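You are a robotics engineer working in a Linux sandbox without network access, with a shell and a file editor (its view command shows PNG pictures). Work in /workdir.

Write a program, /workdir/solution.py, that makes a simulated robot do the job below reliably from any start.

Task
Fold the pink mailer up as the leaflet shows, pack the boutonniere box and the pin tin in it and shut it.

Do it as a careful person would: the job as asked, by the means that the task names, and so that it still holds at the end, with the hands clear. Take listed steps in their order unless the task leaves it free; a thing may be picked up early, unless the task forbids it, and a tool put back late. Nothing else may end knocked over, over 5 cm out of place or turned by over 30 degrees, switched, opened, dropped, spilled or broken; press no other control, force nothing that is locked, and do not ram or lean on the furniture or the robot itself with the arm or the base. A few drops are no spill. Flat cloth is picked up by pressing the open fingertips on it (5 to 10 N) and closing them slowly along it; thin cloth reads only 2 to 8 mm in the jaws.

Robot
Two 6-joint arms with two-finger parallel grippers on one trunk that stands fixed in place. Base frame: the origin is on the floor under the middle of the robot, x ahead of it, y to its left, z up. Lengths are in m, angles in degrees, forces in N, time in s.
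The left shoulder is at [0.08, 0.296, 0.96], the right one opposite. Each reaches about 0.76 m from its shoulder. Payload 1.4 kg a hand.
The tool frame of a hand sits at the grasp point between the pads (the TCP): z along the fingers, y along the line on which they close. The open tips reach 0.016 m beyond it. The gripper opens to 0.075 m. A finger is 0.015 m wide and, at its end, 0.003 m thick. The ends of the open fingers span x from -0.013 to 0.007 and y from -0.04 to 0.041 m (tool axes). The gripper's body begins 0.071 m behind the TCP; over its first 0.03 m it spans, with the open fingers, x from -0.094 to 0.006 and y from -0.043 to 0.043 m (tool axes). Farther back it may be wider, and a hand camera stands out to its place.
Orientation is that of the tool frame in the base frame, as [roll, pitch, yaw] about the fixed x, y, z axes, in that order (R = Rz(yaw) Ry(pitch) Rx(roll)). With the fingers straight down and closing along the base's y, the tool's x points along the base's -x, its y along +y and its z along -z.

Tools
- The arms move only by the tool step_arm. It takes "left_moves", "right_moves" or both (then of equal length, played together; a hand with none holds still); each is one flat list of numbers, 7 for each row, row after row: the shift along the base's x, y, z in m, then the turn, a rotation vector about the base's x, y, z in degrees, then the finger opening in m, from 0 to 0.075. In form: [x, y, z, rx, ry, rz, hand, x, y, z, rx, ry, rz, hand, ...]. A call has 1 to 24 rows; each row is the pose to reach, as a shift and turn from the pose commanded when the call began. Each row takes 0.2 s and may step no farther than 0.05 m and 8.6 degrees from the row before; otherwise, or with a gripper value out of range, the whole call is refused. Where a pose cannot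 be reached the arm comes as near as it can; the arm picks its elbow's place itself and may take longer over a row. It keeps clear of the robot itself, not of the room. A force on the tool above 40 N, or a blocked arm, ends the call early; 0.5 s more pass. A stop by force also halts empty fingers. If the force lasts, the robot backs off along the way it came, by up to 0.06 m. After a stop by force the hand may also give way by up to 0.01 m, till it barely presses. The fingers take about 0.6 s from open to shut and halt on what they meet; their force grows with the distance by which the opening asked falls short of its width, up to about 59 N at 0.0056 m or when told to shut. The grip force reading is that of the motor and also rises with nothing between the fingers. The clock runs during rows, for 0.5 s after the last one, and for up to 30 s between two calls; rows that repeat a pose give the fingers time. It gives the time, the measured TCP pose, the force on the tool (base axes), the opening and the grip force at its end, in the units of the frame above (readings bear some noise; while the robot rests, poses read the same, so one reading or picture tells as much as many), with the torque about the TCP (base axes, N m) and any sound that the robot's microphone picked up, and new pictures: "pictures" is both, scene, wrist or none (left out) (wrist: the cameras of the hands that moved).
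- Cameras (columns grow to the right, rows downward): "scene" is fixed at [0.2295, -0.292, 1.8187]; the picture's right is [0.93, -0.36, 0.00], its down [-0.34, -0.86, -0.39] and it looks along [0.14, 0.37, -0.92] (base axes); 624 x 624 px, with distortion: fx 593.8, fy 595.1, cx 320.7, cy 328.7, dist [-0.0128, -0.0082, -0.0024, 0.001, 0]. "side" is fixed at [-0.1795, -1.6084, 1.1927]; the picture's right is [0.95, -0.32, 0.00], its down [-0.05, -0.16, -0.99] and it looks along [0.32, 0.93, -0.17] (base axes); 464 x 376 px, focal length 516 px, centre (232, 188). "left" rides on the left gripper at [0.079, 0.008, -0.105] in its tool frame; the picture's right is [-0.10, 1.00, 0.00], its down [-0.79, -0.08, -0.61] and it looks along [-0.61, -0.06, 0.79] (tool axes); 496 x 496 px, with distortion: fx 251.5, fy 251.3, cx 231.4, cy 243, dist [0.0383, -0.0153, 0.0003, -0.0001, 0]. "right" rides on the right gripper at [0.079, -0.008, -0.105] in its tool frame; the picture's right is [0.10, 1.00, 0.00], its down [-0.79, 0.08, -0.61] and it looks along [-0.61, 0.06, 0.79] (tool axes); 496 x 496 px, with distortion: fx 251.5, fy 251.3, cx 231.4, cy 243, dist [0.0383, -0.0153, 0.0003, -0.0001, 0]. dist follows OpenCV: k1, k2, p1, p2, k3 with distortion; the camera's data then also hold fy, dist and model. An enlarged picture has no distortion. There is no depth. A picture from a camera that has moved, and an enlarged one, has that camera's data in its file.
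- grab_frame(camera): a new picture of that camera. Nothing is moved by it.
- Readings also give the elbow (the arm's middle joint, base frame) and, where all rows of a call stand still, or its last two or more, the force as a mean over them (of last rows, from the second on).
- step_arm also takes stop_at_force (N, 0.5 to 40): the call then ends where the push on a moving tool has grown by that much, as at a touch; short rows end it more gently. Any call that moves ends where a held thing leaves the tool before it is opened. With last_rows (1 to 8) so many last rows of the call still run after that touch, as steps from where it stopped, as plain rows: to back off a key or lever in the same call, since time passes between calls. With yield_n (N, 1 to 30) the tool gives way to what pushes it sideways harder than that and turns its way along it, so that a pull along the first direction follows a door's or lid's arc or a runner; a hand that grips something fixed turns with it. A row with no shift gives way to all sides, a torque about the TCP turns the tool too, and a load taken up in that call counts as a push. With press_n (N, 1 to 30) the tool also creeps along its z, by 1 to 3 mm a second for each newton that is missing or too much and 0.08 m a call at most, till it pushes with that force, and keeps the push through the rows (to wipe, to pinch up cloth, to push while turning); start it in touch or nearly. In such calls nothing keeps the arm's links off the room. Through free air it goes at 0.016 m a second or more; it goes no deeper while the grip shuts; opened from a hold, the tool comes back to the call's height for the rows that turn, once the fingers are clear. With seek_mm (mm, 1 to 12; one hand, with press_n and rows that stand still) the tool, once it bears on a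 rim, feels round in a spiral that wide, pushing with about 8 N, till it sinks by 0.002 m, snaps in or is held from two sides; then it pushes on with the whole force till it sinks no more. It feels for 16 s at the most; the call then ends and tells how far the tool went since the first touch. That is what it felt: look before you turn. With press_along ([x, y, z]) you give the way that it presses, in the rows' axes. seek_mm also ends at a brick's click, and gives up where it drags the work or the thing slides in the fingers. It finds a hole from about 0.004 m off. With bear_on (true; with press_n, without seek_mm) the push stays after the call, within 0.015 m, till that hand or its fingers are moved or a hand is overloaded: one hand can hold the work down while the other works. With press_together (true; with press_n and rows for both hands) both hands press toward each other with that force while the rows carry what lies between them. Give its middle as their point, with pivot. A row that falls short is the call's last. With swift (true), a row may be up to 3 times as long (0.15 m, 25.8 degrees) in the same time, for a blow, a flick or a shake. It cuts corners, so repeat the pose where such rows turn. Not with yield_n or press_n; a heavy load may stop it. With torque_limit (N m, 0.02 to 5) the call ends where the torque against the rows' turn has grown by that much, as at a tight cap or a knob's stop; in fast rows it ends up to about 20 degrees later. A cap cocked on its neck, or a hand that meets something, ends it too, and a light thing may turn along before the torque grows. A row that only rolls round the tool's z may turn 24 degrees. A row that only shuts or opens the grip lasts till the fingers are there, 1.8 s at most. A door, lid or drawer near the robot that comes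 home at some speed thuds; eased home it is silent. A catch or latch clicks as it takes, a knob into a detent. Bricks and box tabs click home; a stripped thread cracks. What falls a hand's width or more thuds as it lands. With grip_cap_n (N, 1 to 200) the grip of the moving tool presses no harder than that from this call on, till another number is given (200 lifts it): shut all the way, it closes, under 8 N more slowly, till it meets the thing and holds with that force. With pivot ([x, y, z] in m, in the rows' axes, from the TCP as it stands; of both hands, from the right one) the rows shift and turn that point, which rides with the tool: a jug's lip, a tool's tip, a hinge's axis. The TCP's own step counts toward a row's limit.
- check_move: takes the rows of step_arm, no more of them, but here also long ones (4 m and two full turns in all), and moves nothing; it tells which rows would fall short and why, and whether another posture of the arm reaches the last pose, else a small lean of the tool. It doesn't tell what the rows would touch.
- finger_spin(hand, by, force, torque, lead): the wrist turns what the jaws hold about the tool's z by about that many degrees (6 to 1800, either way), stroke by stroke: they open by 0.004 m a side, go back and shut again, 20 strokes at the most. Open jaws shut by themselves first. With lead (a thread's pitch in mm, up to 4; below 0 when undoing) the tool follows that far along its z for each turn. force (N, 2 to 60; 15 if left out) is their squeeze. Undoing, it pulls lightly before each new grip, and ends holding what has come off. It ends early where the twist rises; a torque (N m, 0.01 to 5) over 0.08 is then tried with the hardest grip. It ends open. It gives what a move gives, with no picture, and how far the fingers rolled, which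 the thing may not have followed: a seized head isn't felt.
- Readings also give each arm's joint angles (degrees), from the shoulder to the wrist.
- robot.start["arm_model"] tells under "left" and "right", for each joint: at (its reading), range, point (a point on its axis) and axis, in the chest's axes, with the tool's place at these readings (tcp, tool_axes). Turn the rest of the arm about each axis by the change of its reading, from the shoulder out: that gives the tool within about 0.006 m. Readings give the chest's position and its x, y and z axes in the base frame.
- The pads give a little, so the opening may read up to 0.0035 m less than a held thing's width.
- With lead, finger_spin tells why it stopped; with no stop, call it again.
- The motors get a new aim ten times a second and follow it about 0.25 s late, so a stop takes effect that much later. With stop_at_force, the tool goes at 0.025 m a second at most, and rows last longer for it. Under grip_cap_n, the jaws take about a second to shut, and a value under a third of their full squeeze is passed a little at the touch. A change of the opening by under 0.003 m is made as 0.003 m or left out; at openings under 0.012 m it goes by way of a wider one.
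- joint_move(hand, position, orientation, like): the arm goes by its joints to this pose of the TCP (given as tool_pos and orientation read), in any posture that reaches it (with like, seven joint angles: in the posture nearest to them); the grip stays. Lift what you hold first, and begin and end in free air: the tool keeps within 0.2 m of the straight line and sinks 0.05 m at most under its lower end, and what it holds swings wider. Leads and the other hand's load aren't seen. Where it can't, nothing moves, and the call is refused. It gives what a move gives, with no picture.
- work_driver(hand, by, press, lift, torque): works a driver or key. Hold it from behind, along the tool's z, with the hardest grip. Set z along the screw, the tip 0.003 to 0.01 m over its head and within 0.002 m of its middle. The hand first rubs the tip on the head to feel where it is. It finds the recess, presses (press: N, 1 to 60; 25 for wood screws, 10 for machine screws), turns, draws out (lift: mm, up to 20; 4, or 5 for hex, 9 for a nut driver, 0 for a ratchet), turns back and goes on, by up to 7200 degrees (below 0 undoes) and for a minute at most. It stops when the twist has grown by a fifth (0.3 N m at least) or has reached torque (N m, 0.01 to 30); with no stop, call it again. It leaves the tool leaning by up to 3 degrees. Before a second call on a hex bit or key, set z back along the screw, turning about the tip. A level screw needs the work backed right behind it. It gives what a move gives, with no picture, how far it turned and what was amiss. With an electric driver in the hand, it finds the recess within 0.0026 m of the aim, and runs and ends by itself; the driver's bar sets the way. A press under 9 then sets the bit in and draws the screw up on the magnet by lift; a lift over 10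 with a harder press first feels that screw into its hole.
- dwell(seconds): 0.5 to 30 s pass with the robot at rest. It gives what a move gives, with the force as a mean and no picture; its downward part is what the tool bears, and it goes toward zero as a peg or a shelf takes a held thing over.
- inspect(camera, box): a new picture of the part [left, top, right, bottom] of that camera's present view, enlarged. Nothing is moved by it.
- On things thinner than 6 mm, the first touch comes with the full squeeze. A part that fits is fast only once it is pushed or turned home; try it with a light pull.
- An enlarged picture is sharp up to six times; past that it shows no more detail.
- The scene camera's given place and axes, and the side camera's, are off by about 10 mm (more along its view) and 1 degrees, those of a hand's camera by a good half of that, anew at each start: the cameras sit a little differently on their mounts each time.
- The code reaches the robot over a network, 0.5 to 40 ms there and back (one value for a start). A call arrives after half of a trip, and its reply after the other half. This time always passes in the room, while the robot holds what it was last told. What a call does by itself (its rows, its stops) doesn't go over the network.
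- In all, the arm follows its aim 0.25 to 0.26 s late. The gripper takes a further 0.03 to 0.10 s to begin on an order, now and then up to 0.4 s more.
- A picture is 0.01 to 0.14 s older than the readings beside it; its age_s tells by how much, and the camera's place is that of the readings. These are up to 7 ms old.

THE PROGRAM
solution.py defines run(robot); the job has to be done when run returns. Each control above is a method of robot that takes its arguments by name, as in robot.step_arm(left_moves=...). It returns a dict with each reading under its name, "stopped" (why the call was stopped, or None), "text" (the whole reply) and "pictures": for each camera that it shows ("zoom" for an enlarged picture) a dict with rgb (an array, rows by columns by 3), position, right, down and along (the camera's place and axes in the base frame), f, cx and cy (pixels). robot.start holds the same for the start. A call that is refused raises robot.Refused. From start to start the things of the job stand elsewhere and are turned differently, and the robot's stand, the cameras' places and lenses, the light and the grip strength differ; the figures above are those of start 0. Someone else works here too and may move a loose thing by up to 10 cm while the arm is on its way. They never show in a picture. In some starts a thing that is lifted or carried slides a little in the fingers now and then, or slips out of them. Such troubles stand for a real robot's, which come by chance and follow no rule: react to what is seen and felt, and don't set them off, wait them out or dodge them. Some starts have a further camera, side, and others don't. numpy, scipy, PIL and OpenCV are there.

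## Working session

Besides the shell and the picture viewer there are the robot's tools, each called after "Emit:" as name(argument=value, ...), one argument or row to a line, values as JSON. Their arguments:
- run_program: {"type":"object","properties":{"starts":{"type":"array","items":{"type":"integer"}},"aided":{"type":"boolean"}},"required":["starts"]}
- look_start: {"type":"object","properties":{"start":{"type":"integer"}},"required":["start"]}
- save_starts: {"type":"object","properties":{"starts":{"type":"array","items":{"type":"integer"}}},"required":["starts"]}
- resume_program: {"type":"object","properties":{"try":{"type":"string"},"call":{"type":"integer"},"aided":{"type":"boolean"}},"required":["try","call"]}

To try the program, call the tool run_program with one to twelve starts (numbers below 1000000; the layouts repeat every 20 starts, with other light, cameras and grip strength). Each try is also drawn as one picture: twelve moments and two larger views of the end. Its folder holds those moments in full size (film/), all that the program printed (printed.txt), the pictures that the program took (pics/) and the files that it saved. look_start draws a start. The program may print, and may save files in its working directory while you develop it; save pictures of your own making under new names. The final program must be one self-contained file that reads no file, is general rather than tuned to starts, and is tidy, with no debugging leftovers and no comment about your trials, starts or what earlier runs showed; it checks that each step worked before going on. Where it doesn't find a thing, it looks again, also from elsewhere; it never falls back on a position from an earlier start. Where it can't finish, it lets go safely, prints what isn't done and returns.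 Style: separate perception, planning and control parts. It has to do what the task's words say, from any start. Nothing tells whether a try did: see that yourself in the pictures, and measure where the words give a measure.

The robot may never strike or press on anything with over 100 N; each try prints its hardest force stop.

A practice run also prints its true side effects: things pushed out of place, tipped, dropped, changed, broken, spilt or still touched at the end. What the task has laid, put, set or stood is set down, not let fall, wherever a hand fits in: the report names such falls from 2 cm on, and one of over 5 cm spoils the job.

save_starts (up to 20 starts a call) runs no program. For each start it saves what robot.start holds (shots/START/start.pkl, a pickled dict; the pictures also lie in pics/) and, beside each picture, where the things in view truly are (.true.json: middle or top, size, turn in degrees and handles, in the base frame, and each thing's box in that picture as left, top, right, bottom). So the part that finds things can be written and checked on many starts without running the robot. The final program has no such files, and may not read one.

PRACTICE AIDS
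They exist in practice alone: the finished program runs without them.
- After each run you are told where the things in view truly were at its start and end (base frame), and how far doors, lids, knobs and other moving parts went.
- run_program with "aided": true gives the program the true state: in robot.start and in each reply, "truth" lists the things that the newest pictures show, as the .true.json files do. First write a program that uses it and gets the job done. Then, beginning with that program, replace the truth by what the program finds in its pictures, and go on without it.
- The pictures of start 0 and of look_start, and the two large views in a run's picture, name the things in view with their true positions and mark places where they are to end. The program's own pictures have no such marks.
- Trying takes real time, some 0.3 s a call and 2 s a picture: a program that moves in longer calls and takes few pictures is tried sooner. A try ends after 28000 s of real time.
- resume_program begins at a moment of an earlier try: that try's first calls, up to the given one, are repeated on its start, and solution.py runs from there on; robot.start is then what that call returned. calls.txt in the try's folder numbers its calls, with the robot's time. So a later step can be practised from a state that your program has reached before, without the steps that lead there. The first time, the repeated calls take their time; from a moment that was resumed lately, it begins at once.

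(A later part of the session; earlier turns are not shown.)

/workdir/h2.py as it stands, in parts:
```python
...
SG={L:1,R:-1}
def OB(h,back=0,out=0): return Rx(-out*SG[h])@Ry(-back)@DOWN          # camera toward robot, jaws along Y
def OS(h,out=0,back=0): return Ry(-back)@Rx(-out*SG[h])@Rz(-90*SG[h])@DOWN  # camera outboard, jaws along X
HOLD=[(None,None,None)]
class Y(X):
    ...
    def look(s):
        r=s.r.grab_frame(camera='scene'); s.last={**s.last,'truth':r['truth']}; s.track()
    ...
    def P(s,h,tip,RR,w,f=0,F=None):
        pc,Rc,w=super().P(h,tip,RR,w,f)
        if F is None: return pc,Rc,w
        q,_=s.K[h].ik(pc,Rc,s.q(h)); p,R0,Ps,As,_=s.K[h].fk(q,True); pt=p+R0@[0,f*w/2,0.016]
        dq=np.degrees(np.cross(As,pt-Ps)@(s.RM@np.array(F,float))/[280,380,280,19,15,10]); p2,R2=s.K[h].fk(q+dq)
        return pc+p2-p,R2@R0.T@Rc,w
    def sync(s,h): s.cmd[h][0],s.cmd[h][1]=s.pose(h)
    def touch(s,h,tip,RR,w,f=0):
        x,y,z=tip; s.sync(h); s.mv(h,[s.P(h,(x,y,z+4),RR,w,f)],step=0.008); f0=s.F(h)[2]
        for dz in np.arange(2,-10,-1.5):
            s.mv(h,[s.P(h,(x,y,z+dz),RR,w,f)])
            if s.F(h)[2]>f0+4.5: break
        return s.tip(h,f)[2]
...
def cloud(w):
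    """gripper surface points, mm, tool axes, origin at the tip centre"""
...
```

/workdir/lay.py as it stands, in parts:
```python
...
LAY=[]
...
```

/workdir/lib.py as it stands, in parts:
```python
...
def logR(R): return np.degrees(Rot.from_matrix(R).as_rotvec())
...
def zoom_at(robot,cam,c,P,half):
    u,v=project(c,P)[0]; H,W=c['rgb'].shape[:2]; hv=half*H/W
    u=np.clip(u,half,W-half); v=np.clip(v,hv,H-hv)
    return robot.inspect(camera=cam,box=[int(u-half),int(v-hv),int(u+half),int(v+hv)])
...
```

View /workdir/v/a.png

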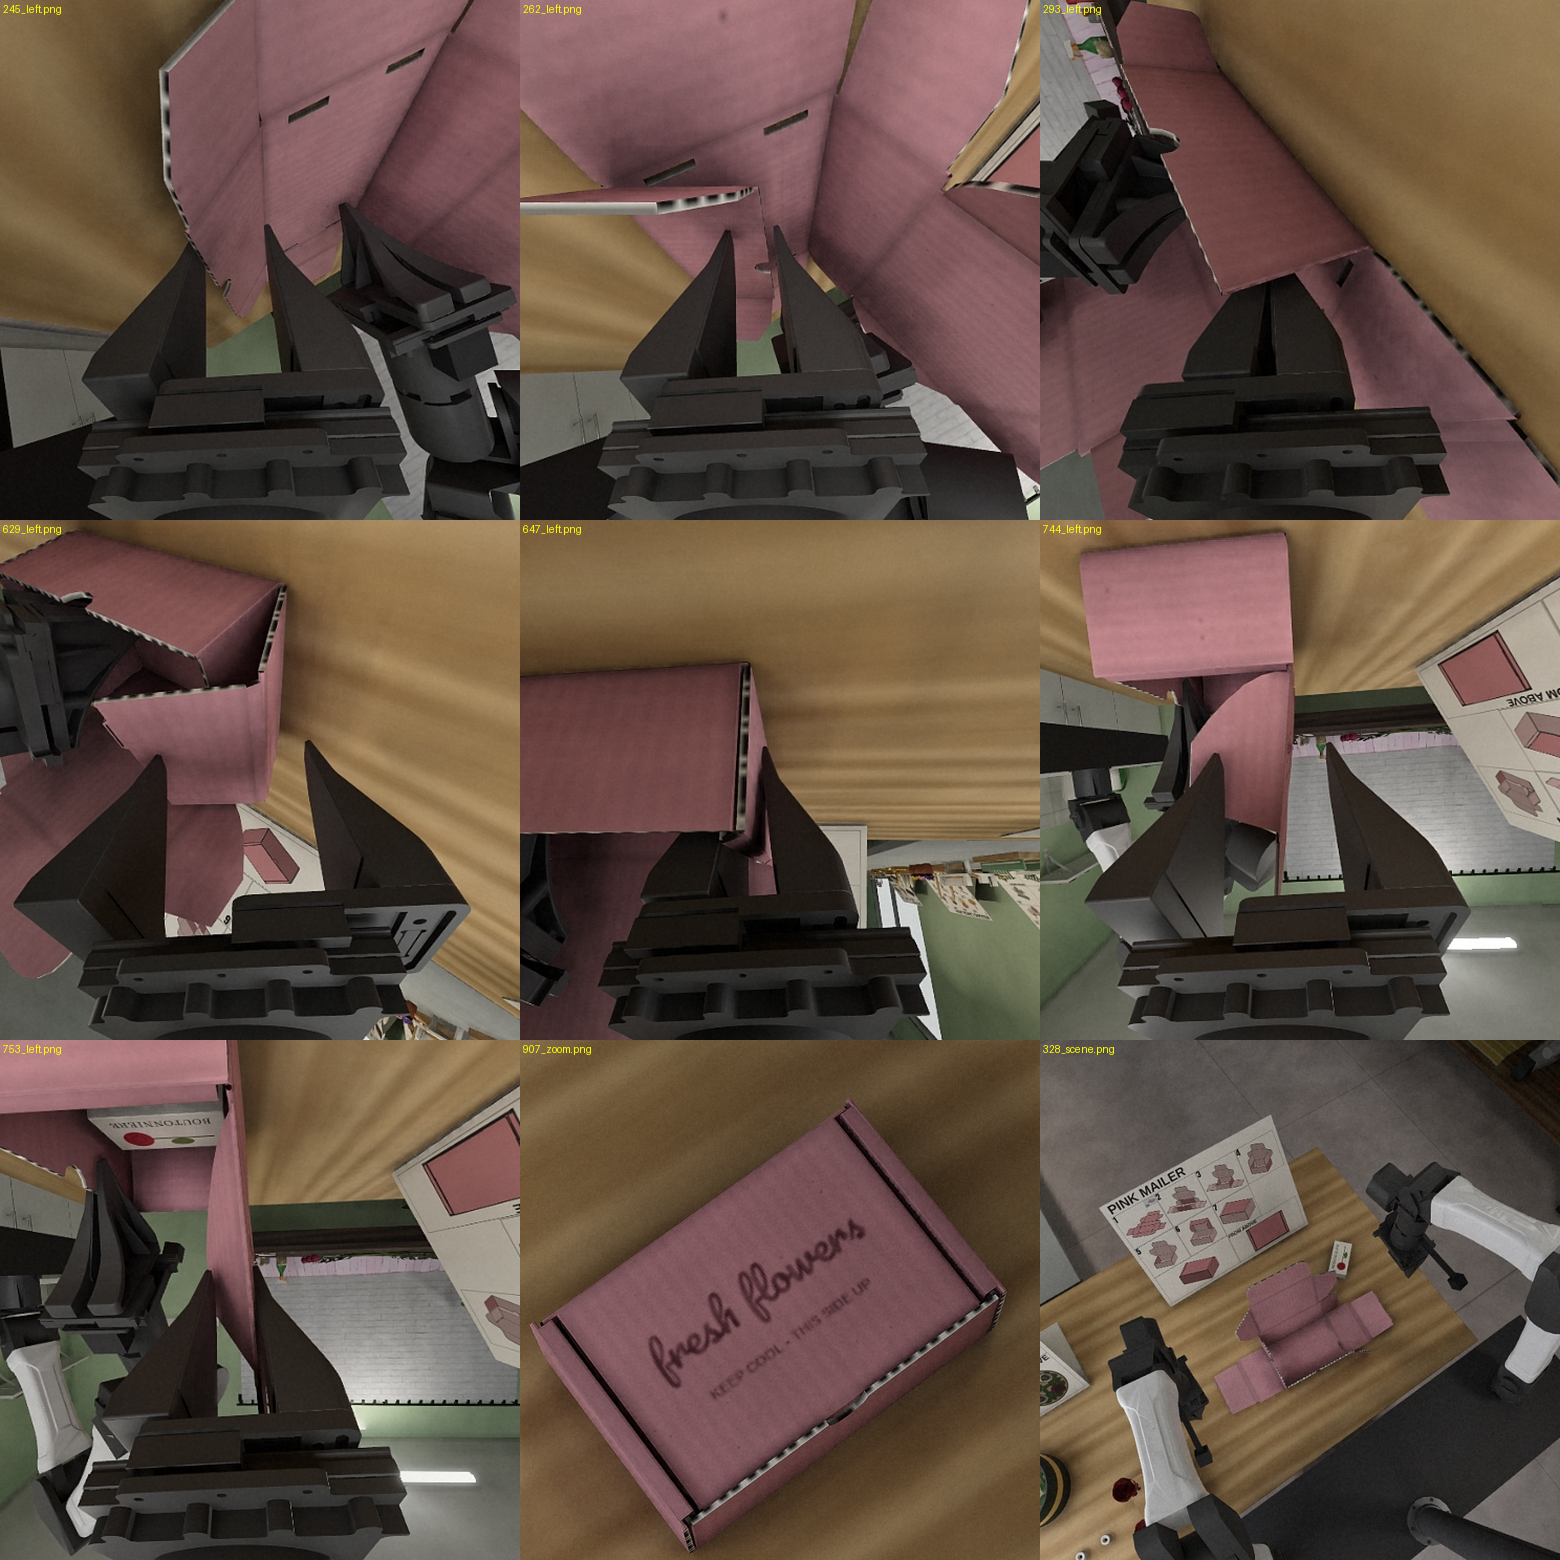

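```bash
cd /workdir; cat > solution.py <<'E'
import sys,os; sys.path.insert(0,'/workdir')
from ops import *
def drag2(s,d,turn,F,back=10,out=8,w=0,y=125,x=15):
    s.look(); RR={h:OB(h,back,out) for h in SG}; pt={h:np.array([x,y*SG[h],0.]) for h in SG}
    T=lambda z:{h:[s.P(h,pt[h]+[0,0,z[h] if isinstance(z,dict) else z],RR[h],w)] for h in SG}
    s.go(**T(60)); s.go(**T(20)); z={h:s.touch(h,pt[h]+[0,0,4],RR[h],w) for h in SG}
    for h in SG: s.sync(h)
    c0,R0=s.c.copy(),s.RM.copy(); n=int(max(np.linalg.norm(d)/6,abs(turn)/2.5))+1; way={h:[] for h in SG}
    for k in range(1,n+1):
        s.c=c0+np.r_[d,0]/1000*k/n; s.RM=Rz(turn*k/n)@R0
        for h,v in T(z).items(): way[h]+=v
    s.go(**{h:HOLD*3+way[h]+HOLD*2 for h in SG},press_n=F); s.look()
    print(d,turn,F,back,out,w,'moved',((s.c-c0)[:2]*1000).round(),round(logR(s.RM@R0.T)[2],1),*[(s.tip(h)-pt[h]).round(1) for h in SG],*[s.F(h).round() for h in SG])
    for h in SG: s.sync(h)
    s.go(**{h:[(s.cmd[h][0]+[0,0,dz/1000],None,None) for dz in (2,5,10,30,50)] for h in SG})
def run(robot):
    s=Y(robot); s.go(**{h:[(np.array([.36,.16*SG[h],.93]),OB(h,10,8),0)] for h in SG})
    drag2(s,(0,60),0,4); drag2(s,(0,0),25,4); drag2(s,(-40,0),0,4); drag2(s,(40,-60),-25,4)
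    drag2(s,(0,60),20,2,back=0,out=0); drag2(s,(0,-60),-20,8,back=20,out=0)
E
```

```text
(no output)
```

Emit:
run_program(
  starts=[3],
  aided=true,
)

```text
start 3: the program ran to its end; ended at 83 s after 82 calls; force stops 0; side effects: none; picture: runs/057_start3/film.png
truly, at the start (base frame, m): pink mailer middle [0.357, -0.023, 0.731], turned -95.0 degrees; boutonniere box middle [0.467, -0.245, 0.742], turned 132.0 degrees; pink mailer inside top [0.361, -0.023, 0.733], turned -95.0 degrees; pin tin middle [0.489, 0.353, 0.739], turned 49.0 degrees; pink mailer left wall top middle [0.371, 0.134, 0.731], turned to 0.0 degrees (shut 90.0, open 0.0); pink mailer left inner wall middle [0.374, 0.169, 0.731], turned to 0.0 degrees (shut 90.0, open 0.0); pink mailer left outer wall middle [0.368, 0.098, 0.731], turned to -0.0 degrees (shut 90.0, open 0.0); pink mailer left front ear middle [0.279, 0.095, 0.731], turned to -0.0 degrees (shut 90.0, open 0.0); pink mailer left back ear middle [0.454, 0.079, 0.731], turned to 0.0 degrees (shut 90.0, open 0.0); short cream rose middle [0.336, 0.383, 0.808], turned -90.0 degrees; short cream rose middle [0.246, 0.383, 0.808], turned -90.0 degrees; pink mailer front wall middle [0.269, -0.015, 0.731], turned to 0.0 degrees (shut 90.0, open 0.0); pink mailer left lid wing middle [0.542, 0.062, 0.731], turned to 0.0 degrees (shut 90.0, open 0.0); pink mailer back wall middle [0.446, -0.031, 0.731], turned to -0.0 degrees (shut 90.0, open 0.0); short red rose middle [0.336, 0.459, 0.808], turned -90.0 degrees; pink mailer lid middle [0.533, -0.038, 0.731], turned to -0.0 degrees (shut 90.0, open 0.0)
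truly, at the end (base frame, m): pink mailer middle [0.333, -0.027, 0.732], turned -86.0 degrees; boutonniere box middle [0.467, -0.245, 0.742], turned 132.0 degrees; pink mailer inside top [0.337, -0.026, 0.733], turned -86.0 degrees; pin tin middle [0.489, 0.353, 0.739], turned 49.0 degrees; pink mailer right wall top middle [0.344, -0.183, 0.732], turned to 0.4 degrees (shut 90.0, open 0.0); pink mailer right outer wall middle [0.342, -0.147, 0.732], turned to -0.0 degrees (shut 90.0, open 0.0); pink mailer right inner wall middle [0.347, -0.218, 0.732], turned to -0.0 degrees (shut 90.0, open 0.0); pink mailer left outer wall middle [0.324, 0.094, 0.732], turned to 0.0 degrees (shut 90.0, open 0.0); pink mailer left back ear middle [0.412, 0.089, 0.732], turned to 0.1 degrees (shut 90.0, open 0.0); pink mailer left wall top middle [0.322, 0.13, 0.732], turned to 0.3 degrees (shut 90.0, open 0.0); pink mailer right front ear middle [0.254, -0.143, 0.732], turned to 0.0 degrees (shut 90.0, open 0.0); pink mailer right back ear middle [0.428, -0.13, 0.732], turned to 0.1 degrees (shut 90.0, open 0.0); pink mailer left inner wall middle [0.319, 0.165, 0.732], turned to -0.0 degrees (shut 90.0, open 0.0); pink mailer back wall middle [0.422, -0.02, 0.732], turned to 0.0 degrees (shut 90.0, open 0.0); pink mailer left front ear middle [0.238, 0.077, 0.732], turned to 0.0 degrees (shut 90.0, open 0.0); pink mailer left lid wing middle [0.502, 0.087, 0.732], turned to 0.0 degrees (shut 90.0, open 0.0)
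truly, parts that move: pink mailer left wall top turns from 90 (shut) to 0 (open) degrees: 0 at the start, 0 to 0.3 on the way, 0.3 at the end; pink mailer left inner wall turns from 90 (shut) to 0 (open) degrees: 0 at the start, 0 to 0 on the way, -0 at the end; pink mailer left outer wall turns from 90 (shut) to 0 (open) degrees: -0 at the start, -0 to -0 on the way, 0 at the end; pink mailer left front ear turns from 90 (shut) to 0 (open) degrees: -0 at the start, -0 to 0.1 on the way, 0 at the end; pink mailer left back ear turns from 90 (shut) to 0 (open) degrees: 0 at the start, 0 to 0.1 on the way, 0.1 at the end; pink mailer front wall turns from 90 (shut) to 0 (open) degrees: 0 at the start, 0 to 0.1 on the way, 0.1 at the end; pink mailer left lid wing turns from 90 (shut) to 0 (open) degrees: 0 at the start, 0 to 0 on the way, 0 at the end; pink mailer back wall turns from 90 (shut) to 0 (open) degrees: -0 at the start, -0 to -0 on the way, 0 at the end
(0, 60) 0 4 10 8 0 moved [ 2. 32.] -1.0 [-0.5  9.6  3.9] [-1.7 23.6  5.5] [ 1. -3.  8.] [-0. -2.  4.]
(0, 0) 25 4 10 8 0 moved [-1. -9.] 7.8 [-9.2  0.7  4.5] [36.2 17.   5.1] [ 5.  2. 10.] [-3. -2.  4.]
(-40, 0) 0 4 10 8 0 moved [-8. -1.] 0.1 [-7.6 -1.6  4.7] [-6.5  3.4  5.1] [4. 3. 9.] [ 5. -2.  6.]
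(40, -60) -25 4 10 8 0 moved [  8. -29.] -3.7 [ 74.8 -42.5   5.2] [ -2.1 -10.3   4.4] [-2.  2.  2.] [2. 3. 6.]
(0, 60) 20 2 0 0 0 moved [-3. 40.] 11.0 [-6.9 10.6  4.1] [23.  20.2  4.6] [ 2. -2.  1.] [-2. -2.  3.]
(0, -60) -20 8 20 0 0 moved [  5. -27.] -5.0 [ 23.1 -37.9   6.3] [ -6.1 -10.1   4.5] [-2.  3.  2.] [ 2.  5. 11.]
```

```bash
cd /workdir
cat > t.py <<'E'
from lay import *
K=KK[L]; p,R0,Ps,As,_=K.fk(K.q0,True); print(((Ps-p)@R0*1000).round(), np.linalg.norm(np.diff(Ps,axis=0),axis=1).round(3),(Ps[:2]*1000).round())
def ok(h,c,RM,tip,RR,w,f):
    Rw=RM@RR; p=c+RM@np.array(tip)/1000-Rw@[0,f*w/2,.016]; K=KK[h]
    az=np.degrees(np.arctan2(p[1]-.296*SG[h],p[0]-.08)); q,e=K.ik(p,Rw,np.array([-az,50,70,60,90,0.]))
    m=np.minimum(q-K.lim[:,0],K.lim[:,1]-q); m[2]=min(m[2],q[2]-12)
    C=p+Rw@[0,0,.016]+cloud(w*1000)@Rw.T/1000
    bd=np.linalg.norm(np.maximum(np.c_[C[:,0]-.15,np.abs(C[:,2]-.848)-.02],0),axis=1).min()
    return e<1e-3 and m.min()>4 and bd>.035
for sn,(c,RM,bx,tn) in enumerate(LAY):
    hd=np.degrees(np.arctan2(RM[1,0],RM[0,0])); out=''
    for nm,X,Yi,Ye in (('W',187,63,118),('I',0,154,208)):
      for s in (1,-1):
        out+=f' | {"lr"[s<0]}{nm} '
        for h in (L,R):
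            g=[bk for bk in (0,10,20,30,40) if all(ok(h,c,RM,(X,Yi*s,0),Rx(a*s)@OB(h,bk),.075,-s) for a in (0,36))]
            out+=f'{h[0]}{g[0] if g else "--":<3}'
        h=L if s>0 else R
        g=[bk for bk in (-10,0,10,20) if all(ok(h,cc,RR,(X,Ye*s,10),OB(h,bk,50),.03,0) for cc,RR in ((c,RM),(np.array([np.clip(c[0],.3,.4),-.01,.73]),np.eye(3))))]
        out+=f's{g[0] if g else "--":<3}'
    print(f'{sn:2} {c[0]:.2f} {c[1]:5.2f} {hd:3.0f}',out)
E
python3 t.py
```

```text
[[ 254.   57.   21.]
 [ 234.   53.  -20.]
 [ 200.   47. -282.]
 [ -44.    0. -240.]
 [ -83.   -7. -166.]
 [ -44.   -0. -131.]] [0.046 0.264 0.252 0.084 0.053] [[ 60. 300. 919.]
 [ 80. 296. 960.]]
 0 0.40  0.15 -26  | lW l20 r-- s--  | rW l20 r-- s10  | lI l0  r-- s--  | rI l0  r-- s-- 
 1 0.41  0.03  37  | lW l30 r-- s10  | rW l-- r-- s--  | lI l0  r-- s--  | rI l-- r10 s-- 
 2 0.30  0.03  -7  | lW l20 r40 s0   | rW l20 r30 s-10 | lI l0  r-- s-10 | rI l-- r-- s-- 
 3 0.36 -0.02  -5  | lW l40 r40 s10  | rW l-- r30 s0   | lI l0  r30 s-10 | rI l-- r0  s-10
 4 0.30  0.08  -5  | lW l10 r-- s0   | rW l20 r40 s-10 | lI l0  r-- s-10 | rI l-- r-- s-10
 5 0.30  0.09  -5  | lW l10 r-- s0   | rW l10 r40 s-10 | lI l0  r-- s-10 | rI l-- r-- s-10
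 6 0.44  0.14  33  | lW l30 r-- s10  | rW l40 r-- s--  | lI l0  r-- s--  | rI l-- r20 s-- 
 7 0.30  0.10 -25  | lW l10 r-- s20  | rW l10 r40 s-10 | lI l0  r-- s0   | rI l-- r-- s-- 
 8 0.30 -0.08  -3  | lW l40 r10 s-10 | rW l-- r10 s-10 | lI l0  r0  s-10 | rI l-- r-- s-10
 9 0.30  0.10  -4  | lW l10 r-- s0   | rW l10 r40 s-10 | lI l0  r-- s-10 | rI l-- r-- s-10
10 0.32  0.06 -26  | lW l20 r-- s20  | rW l20 r30 s-10 | lI l0  r-- s0   | rI l-- r-- s-- 
11 0.31  0.02 -14  | lW l20 r40 s10  | rW l30 r20 s-10 | lI l0  r-- s-10 | rI l-- r-- s-- 
12 0.42  0.15 -25  | lW l30 r-- s--  | rW l30 r-- s10  | lI l0  r-- s--  | rI l0  r-- s-10
13 0.39 -0.08  26  | lW l-- r30 s10  | rW l-- r30 s--  | lI l0  r0  s--  | rI l-- r0  s20 
14 0.44  0.19  -1  | lW l30 r-- s--  | rW l30 r-- s--  | lI l0  r-- s10  | rI l0  r30 s-10
15 0.26  0.01  13  | lW l10 r30 s-10 | rW l10 r20 s0   | lI l-- r-- s--  | rI l-- r-- s-10
16 0.34  0.03   9  | lW l20 r40 s0   | rW l30 r30 s10  | lI l0  r-- s-10 | rI l20 r0  s-10
17 0.24  0.01  11  | lW l10 r20 s-10 | rW l10 r20 s-10 | lI l-- r-- s--  | rI l-- r-- s-10
18 0.28  0.03  -9  | lW l10 r30 s0   | rW l20 r20 s-10 | lI l0  r-- s-10 | rI l-- r-- s-- 
19 0.39  0.12 -33  | lW l20 r-- s--  | rW l20 r-- s10  | lI l0  r-- s--  | rI l-- r-- s-- 
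```

```bash
cd /workdir
cat > solution.py <<'E'
import sys,os,time; sys.path.insert(0,'/workdir')
from h2 import *
def run(robot):
    s=Bot(robot); T=[time.time()]; out=[]
    s.go(**{h:[(np.array([.17,.6*SG[h],.99]),Rz(60*SG[h])@DOWN,.075)] for h in SG}); T.append(time.time())
    r=robot.grab_frame(camera='scene'); T.append(time.time()); out.append({**s.last,**r})
    z=zoom_at(robot,'scene',r['pictures']['scene'],np.array([.42,.05,.73]),170); out.append({**s.last,**z}); T.append(time.time())
    s.go(**{h:[(np.array([.36,.2*SG[h],.97]),DOWN,.075)] for h in SG})
    for p,O in (((.36,.14,.86),lambda h:OB(h)),((.42,.12,.80),lambda h:OB(h,25,10)),((.40,.16,.82),lambda h:OB(h,5,45)),((.42,.12,.88),lambda h:OS(h,45)),((.36,.14,.80),lambda h:OS(h,25,25)),((.38,.16,.80),lambda h:OS(h,5))):
        r=s.go(**{h:[(np.array(p)*[1,SG[h],1]-O(h)@[0,0,.016],O(h),.075)]+HOLD for h in SG},pictures='wrist'); out.append(r)
    T.append(time.time()); pickle.dump((robot.start,out),open('cal.pkl','wb')); print(round(T[0]%10000),np.diff(T).round(1),s.last['t'])
E
```

```text
(no output)
```

Emit:
run_program(
  starts=[0,8,11,17],
  aided=true,
)

```text
start 0: the program ran to its end; ended at 17 s after 10 calls; force stops 0; side effects: none; picture: runs/058_start0/film.png
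truly, at the start (base frame, m): pink mailer middle [0.404, 0.147, 0.731], turned -116.0 degrees; boutonniere box middle [0.572, -0.164, 0.742], turned -158.0 degrees; pink mailer inside top [0.407, 0.146, 0.733], turned -116.0 degrees; pin tin middle [0.299, 0.377, 0.739], turned 121.0 degrees; pink mailer front wall middle [0.324, 0.186, 0.731], turned to 0.0 degrees (shut 90.0, open 0.0); pink mailer left front ear middle [0.373, 0.285, 0.731], turned to -0.0 degrees (shut 90.0, open 0.0); short cream rose middle [0.296, 0.483, 0.808], turned -90.0 degrees; pink mailer left outer wall middle [0.456, 0.256, 0.731], turned to -0.0 degrees (shut 90.0, open 0.0); short cream rose middle [0.386, 0.483, 0.808], turned -90.0 degrees; pink mailer left wall top middle [0.472, 0.289, 0.731], turned to 0.0 degrees (shut 90.0, open 0.0); pink mailer right front ear middle [0.277, 0.087, 0.731], turned to -0.0 degrees (shut 90.0, open 0.0); pink mailer left inner wall middle [0.487, 0.32, 0.731], turned to 0.0 degrees (shut 90.0, open 0.0); pink mailer right outer wall middle [0.351, 0.039, 0.731], turned to -0.0 degrees (shut 90.0, open 0.0); pink mailer back wall middle [0.484, 0.109, 0.731], turned to -0.0 degrees (shut 90.0, open 0.0); pink mailer left back ear middle [0.53, 0.208, 0.731], turned to 0.0 degrees (shut 90.0, open 0.0); pink mailer right wall top middle [0.335, 0.006, 0.731], turned to 0.0 degrees (shut 90.0, open 0.0)
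truly, at the end (base frame, m): pink mailer middle [0.404, 0.147, 0.731], turned -116.0 degrees; boutonniere box middle [0.572, -0.164, 0.742], turned -158.0 degrees; pink mailer inside top [0.407, 0.146, 0.733], turned -116.0 degrees; pin tin middle [0.299, 0.377, 0.739], turned 121.0 degrees; pink mailer front wall middle [0.324, 0.186, 0.731], turned to 0.0 degrees (shut 90.0, open 0.0); pink mailer left front ear middle [0.373, 0.285, 0.731], turned to -0.0 degrees (shut 90.0, open 0.0); pink mailer left outer wall middle [0.456, 0.256, 0.731], turned to -0.0 degrees (shut 90.0, open 0.0); pink mailer back wall middle [0.484, 0.109, 0.731], turned to -0.0 degrees (shut 90.0, open 0.0); pink mailer right front ear middle [0.277, 0.087, 0.731], turned to -0.0 degrees (shut 90.0, open 0.0); pink mailer right outer wall middle [0.351, 0.039, 0.731], turned to -0.0 degrees (shut 90.0, open 0.0); pink mailer left wall top middle [0.472, 0.289, 0.731], turned to 0.0 degrees (shut 90.0, open 0.0); pink mailer right inner wall middle [0.32, -0.025, 0.731], turned to 0.0 degrees (shut 90.0, open 0.0); pink mailer left back ear middle [0.53, 0.208, 0.731], turned to 0.0 degrees (shut 90.0, open 0.0); pink mailer right back ear middle [0.435, 0.01, 0.731], turned to 0.0 degrees (shut 90.0, open 0.0); pink mailer right wall top middle [0.335, 0.006, 0.731], turned to 0.0 degrees (shut 90.0, open 0.0); pink mailer left inner wall middle [0.487, 0.32, 0.731], turned to 0.0 degrees (shut 90.0, open 0.0)
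truly, parts that move: pink mailer front wall turns from 90 (shut) to 0 (open) degrees: 0 at the start, 0 to 0 on the way, 0 at the end; pink mailer left front ear turns from 90 (shut) to 0 (open) degrees: -0 at the start, -0 to -0 on the way, -0 at the end; pink mailer left outer wall turns from 90 (shut) to 0 (open) degrees: -0 at the start, -0 to -0 on the way, -0 at the end; pink mailer left wall top turns from 90 (shut) to 0 (open) degrees: 0 at the start, 0 to 0 on the way, 0 at the end; pink mailer right front ear turns from 90 (shut) to 0 (open) degrees: -0 at the start, -0 to -0 on the way, -0 at the end; pink mailer left inner wall turns from 90 (shut) to 0 (open) degrees: 0 at the start, 0 to 0 on the way, 0 at the end; pink mailer right outer wall turns from 90 (shut) to 0 (open) degrees: -0 at the start, -0 to -0 on the way, -0 at the end; pink mailer back wall turns from 90 (shut) to 0 (open) degrees: -0 at the start, -0 to -0 on the way, -0 at the end
7907 [ 2.4  1.4  1.2 23.4] 16.6

start 8: the program ran to its end; ended at 17 s after 10 calls; force stops 0; side effects: none; picture: runs/058_start8/film.png
truly, at the start (base frame, m): pink mailer middle [0.296, -0.077, 0.731], turned -93.0 degrees; boutonniere box middle [0.446, -0.294, 0.742], turned 90.0 degrees; pink mailer inside top [0.3, -0.077, 0.733], turned -93.0 degrees; pin tin middle [0.502, 0.304, 0.739], turned -19.0 degrees; short red rose middle [0.286, 0.459, 0.808], turned -90.0 degrees; short cream rose middle [0.286, 0.383, 0.808], turned -90.0 degrees; short red rose middle [0.196, 0.459, 0.808], turned -90.0 degrees; short cream rose middle [0.196, 0.383, 0.808], turned -90.0 degrees; pink mailer right wall top middle [0.288, -0.233, 0.731], turned to 0.0 degrees (shut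 90.0, open 0.0); pink mailer right outer wall middle [0.29, -0.198, 0.731], turned to -0.0 degrees (shut 90.0, open 0.0); pink mailer right back ear middle [0.378, -0.191, 0.731], turned to 0.0 degrees (shut 90.0, open 0.0); pink mailer right inner wall middle [0.286, -0.269, 0.731], turned to 0.0 degrees (shut 90.0, open 0.0); rose rack middle [0.24, 0.422, 0.755], turned -90.0 degrees; pink mailer right front ear middle [0.203, -0.182, 0.731], turned to -0.0 degrees (shut 90.0, open 0.0); pink mailer right lid wing middle [0.467, -0.186, 0.731], turned to 0.0 degrees (shut 90.0, open 0.0); pink mailer back wall middle [0.385, -0.081, 0.731], turned to -0.0 degrees (shut 90.0, open 0.0)
truly, at the end (base frame, m): pink mailer middle [0.296, -0.077, 0.731], turned -93.0 degrees; boutonniere box middle [0.446, -0.294, 0.742], turned 90.0 degrees; pink mailer inside top [0.3, -0.077, 0.733], turned -93.0 degrees; pin tin middle [0.502, 0.304, 0.739], turned -19.0 degrees; pink mailer right back ear middle [0.378, -0.191, 0.731], turned to 0.0 degrees (shut 90.0, open 0.0); pink mailer back wall middle [0.385, -0.081, 0.731], turned to -0.0 degrees (shut 90.0, open 0.0); pink mailer right lid wing middle [0.467, -0.186, 0.731], turned to 0.0 degrees (shut 90.0, open 0.0); pink mailer left inner wall middle [0.305, 0.115, 0.731], turned to 0.0 degrees (shut 90.0, open 0.0); pink mailer right outer wall middle [0.29, -0.198, 0.731], turned to -0.0 degrees (shut 90.0, open 0.0); pink mailer left wall top middle [0.303, 0.08, 0.731], turned to 0.0 degrees (shut 90.0, open 0.0); pink mailer lid middle [0.472, -0.085, 0.731], turned to -0.0 degrees (shut 90.0, open 0.0); pink mailer right wall top middle [0.288, -0.233, 0.731], turned to 0.0 degrees (shut 90.0, open 0.0);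 pink mailer left back ear middle [0.389, 0.029, 0.731], turned to 0.0 degrees (shut 90.0, open 0.0); pink mailer left outer wall middle [0.302, 0.044, 0.731], turned to -0.0 degrees (shut 90.0, open 0.0); pink mailer right inner wall middle [0.286, -0.269, 0.731], turned to 0.0 degrees (shut 90.0, open 0.0); pink mailer left lid wing middle [0.477, 0.015, 0.731], turned to 0.0 degrees (shut 90.0, open 0.0)
truly, parts that move: pink mailer right wall top turns from 90 (shut) to 0 (open) degrees: 0 at the start, 0 to 0 on the way, 0 at the end; pink mailer right outer wall turns from 90 (shut) to 0 (open) degrees: -0 at the start, -0 to -0 on the way, -0 at the end; pink mailer right back ear turns from 90 (shut) to 0 (open) degrees: 0 at the start, 0 to 0 on the way, 0 at the end; pink mailer right inner wall turns from 90 (shut) to 0 (open) degrees: 0 at the start, 0 to 0 on the way, 0 at the end; pink mailer right front ear turns from 90 (shut) to 0 (open) degrees: -0 at the start, -0 to -0 on the way, -0 at the end; pink mailer right lid wing turns from 90 (shut) to 0 (open) degrees: 0 at the start, 0 to 0 on the way, 0 at the end; pink mailer back wall turns from 90 (shut) to 0 (open) degrees: -0 at the start, -0 to -0 on the way, -0 at the end; pink mailer left inner wall turns from 90 (shut) to 0 (open) degrees: 0 at the start, 0 to 0 on the way, 0 at the end
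7908 [ 2.3  1.4  1.1 24.3] 17.0

start 11: the program ran to its end; ended at 18 s after 10 calls; force stops 0; side effects: none; picture: runs/058_start11/film.png
truly, at the start (base frame, m): pink mailer middle [0.31, 0.022, 0.731], turned -104.0 degrees; boutonniere box middle [0.46, -0.26, 0.742], turned -63.0 degrees; pink mailer inside top [0.314, 0.021, 0.733], turned -104.0 degrees; pin tin middle [0.546, 0.275, 0.739], turned -1.0 degrees; short cream rose middle [0.246, 0.433, 0.808], turned -90.0 degrees; short red rose middle [0.246, 0.509, 0.808], turned -90.0 degrees; short cream rose middle [0.336, 0.433, 0.808], turned -90.0 degrees; short red rose middle [0.336, 0.509, 0.808], turned -90.0 degrees; rose rack middle [0.29, 0.472, 0.755], turned -90.0 degrees; pink mailer right outer wall middle [0.28, -0.095, 0.731], turned to -0.0 degrees (shut 90.0, open 0.0); pink mailer right wall top middle [0.271, -0.13, 0.731], turned to 0.0 degrees (shut 90.0, open 0.0); pink mailer right front ear middle [0.198, -0.063, 0.731], turned to -0.0 degrees (shut 90.0, open 0.0); pink mailer right inner wall middle [0.262, -0.164, 0.731], turned to 0.0 degrees (shut 90.0, open 0.0); pink mailer right back ear middle [0.368, -0.106, 0.731], turned to 0.0 degrees (shut 90.0, open 0.0); tube cap middle [0.29, 0.632, 0.736], turned -90.0 degrees; pink mailer front wall middle [0.224, 0.044, 0.731], turned to 0.0 degrees (shut 90.0, open 0.0)
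truly, at the end (base frame, m): pink mailer middle [0.31, 0.022, 0.731], turned -104.0 degrees; boutonniere box middle [0.46, -0.26, 0.742], turned -63.0 degrees; pink mailer inside top [0.314, 0.021, 0.733], turned -104.0 degrees; pin tin middle [0.546, 0.275, 0.739], turned -1.0 degrees; pink mailer left wall top middle [0.349, 0.174, 0.731], turned to 0.0 degrees (shut 90.0, open 0.0); pink mailer left inner wall middle [0.358, 0.208, 0.731], turned to 0.0 degrees (shut 90.0, open 0.0); pink mailer left outer wall middle [0.34, 0.139, 0.731], turned to -0.0 degrees (shut 90.0, open 0.0); pink mailer right back ear middle [0.368, -0.106, 0.731], turned to 0.0 degrees (shut 90.0, open 0.0); pink mailer left back ear middle [0.422, 0.107, 0.731], turned to 0.0 degrees (shut 90.0, open 0.0); pink mailer right lid wing middle [0.456, -0.12, 0.731], turned to 0.0 degrees (shut 90.0, open 0.0); pink mailer right wall top middle [0.271, -0.13, 0.731], turned to 0.0 degrees (shut 90.0, open 0.0); pink mailer right inner wall middle [0.262, -0.164, 0.731], turned to 0.0 degrees (shut 90.0, open 0.0); pink mailer right outer wall middle [0.28, -0.095, 0.731], turned to -0.0 degrees (shut 90.0, open 0.0); pink mailer left front ear middle [0.252, 0.15, 0.731], turned to -0.0 degrees (shut 90.0, open 0.0); pink mailer left lid wing middle [0.506, 0.076, 0.731], turned to 0.0 degrees (shut 90.0, open 0.0); pink mailer back wall middle [0.396, 0.0, 0.731], turned to -0.0 degrees (shut 90.0, open 0.0)
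truly, parts that move: pink mailer right outer wall turns from 90 (shut) to 0 (open) degrees: -0 at the start, -0 to -0 on the way, -0 at the end; pink mailer right wall top turns from 90 (shut) to 0 (open) degrees: 0 at the start, 0 to 0 on the way, 0 at the end; pink mailer right front ear turns from 90 (shut) to 0 (open) degrees: -0 at the start, -0 to -0 on the way, -0 at the end; pink mailer right inner wall turns from 90 (shut) to 0 (open) degrees: 0 at the start, 0 to 0 on the way, 0 at the end; pink mailer right back ear turns from 90 (shut) to 0 (open) degrees: 0 at the start, 0 to 0 on the way, 0 at the end; pink mailer front wall turns from 90 (shut) to 0 (open) degrees: 0 at the start, 0 to 0 on the way, 0 at the end; pink mailer left inner wall turns from 90 (shut) to 0 (open) degrees: 0 at the start, 0 to 0 on the way, 0 at the end; pink mailer left wall top turns from 90 (shut) to 0 (open) degrees: 0 at the start, 0 to 0 on the way, 0 at the end
7910 [ 2.8  1.4  1.1 24.2] 17.8

start 17: the program ran to its end; ended at 16 s after 10 calls; force stops 0; side effects: none; picture: runs/058_start17/film.png
truly, at the start (base frame, m): pink mailer middle [0.244, 0.007, 0.731], turned -79.0 degrees; boutonniere box middle [0.454, -0.172, 0.742], turned -43.0 degrees; pink mailer inside top [0.247, 0.008, 0.733], turned -79.0 degrees; pin tin middle [0.478, 0.308, 0.739], turned 52.0 degrees; short red rose middle [0.286, 0.509, 0.808], turned -90.0 degrees; short cream rose middle [0.286, 0.433, 0.808], turned -90.0 degrees; short red rose middle [0.196, 0.509, 0.808], turned -90.0 degrees; short cream rose middle [0.196, 0.433, 0.808], turned -90.0 degrees; rose rack middle [0.24, 0.472, 0.755], turned -90.0 degrees; tube cap middle [0.24, 0.633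, 0.736], turned -90.0 degrees; tube cap middle [0.24, 0.693, 0.736], turned -90.0 degrees; hat box middle [0.42, 0.723, 0.779], turned -90.0 degrees; pink mailer right inner wall middle [0.28, -0.181, 0.731], turned to 0.0 degrees (shut 90.0, open 0.0); pink mailer left inner wall middle [0.207, 0.196, 0.731], turned to 0.0 degrees (shut 90.0, open 0.0); pink mailer right wall top middle [0.273, -0.147, 0.731], turned to 0.0 degrees (shut 90.0, open 0.0); pink mailer left wall top middle [0.214, 0.162, 0.731], turned to 0.0 degrees (shut 90.0, open 0.0)
truly, at the end (base frame, m): pink mailer middle [0.244, 0.007, 0.731], turned -79.0 degrees; boutonniere box middle [0.454, -0.172, 0.742], turned -43.0 degrees; pink mailer inside top [0.247, 0.008, 0.733], turned -79.0 degrees; pin tin middle [0.478, 0.308, 0.739], turned 52.0 degrees; pink mailer left lid wing middle [0.398, 0.14, 0.731], turned to 0.0 degrees (shut 90.0, open 0.0); pink mailer left back ear middle [0.309, 0.132, 0.731], turned to 0.0 degrees (shut 90.0, open 0.0); pink mailer right back ear middle [0.35, -0.084, 0.731], turned to 0.0 degrees (shut 90.0, open 0.0); pink mailer right inner wall middle [0.28, -0.181, 0.731], turned to 0.0 degrees (shut 90.0, open 0.0); pink mailer right wall top middle [0.273, -0.147, 0.731], turned to 0.0 degrees (shut 90.0, open 0.0); pink mailer right lid wing middle [0.436, -0.059, 0.731], turned to 0.0 degrees (shut 90.0, open 0.0); pink mailer right outer wall middle [0.266, -0.111, 0.731], turned to -0.0 degrees (shut 90.0, open 0.0); pink mailer lid middle [0.417, 0.041, 0.731], turned to -0.0 degrees (shut 90.0, open 0.0); pink mailer back wall middle [0.331, 0.024, 0.731], turned to -0.0 degrees (shut 90.0, open 0.0); pink mailer tuck flap middle [0.499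, 0.056, 0.731], turned to -0.0 degrees (shut 90.0, open 0.0); pink mailer left outer wall middle [0.221, 0.126, 0.731], turned to -0.0 degrees (shut 90.0, open 0.0); pink mailer left wall top middle [0.214, 0.162, 0.731], turned to 0.0 degrees (shut 90.0, open 0.0)
truly, parts that move: pink mailer right inner wall turns from 90 (shut) to 0 (open) degrees: 0 at the start, 0 to 0 on the way, 0 at the end; pink mailer left inner wall turns from 90 (shut) to 0 (open) degrees: 0 at the start, 0 to 0 on the way, 0 at the end; pink mailer right wall top turns from 90 (shut) to 0 (open) degrees: 0 at the start, 0 to 0 on the way, 0 at the end; pink mailer left wall top turns from 90 (shut) to 0 (open) degrees: 0 at the start, 0 to 0 on the way, 0 at the end; pink mailer left lid wing turns from 90 (shut) to 0 (open) degrees: 0 at the start, 0 to 0 on the way, 0 at the end; pink mailer left back ear turns from 90 (shut) to 0 (open) degrees: 0 at the start, 0 to 0 on the way, 0 at the end; pink mailer right back ear turns from 90 (shut) to 0 (open) degrees: 0 at the start, 0 to 0 on the way, 0 at the end; pink mailer right outer wall turns from 90 (shut) to 0 (open) degrees: -0 at the start, -0 to -0 on the way, -0 at the end
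7909 [ 2.1  1.4  1.2 25.2] 16.4
```

```bash
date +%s | tail -c 5
```

```text
7948
```

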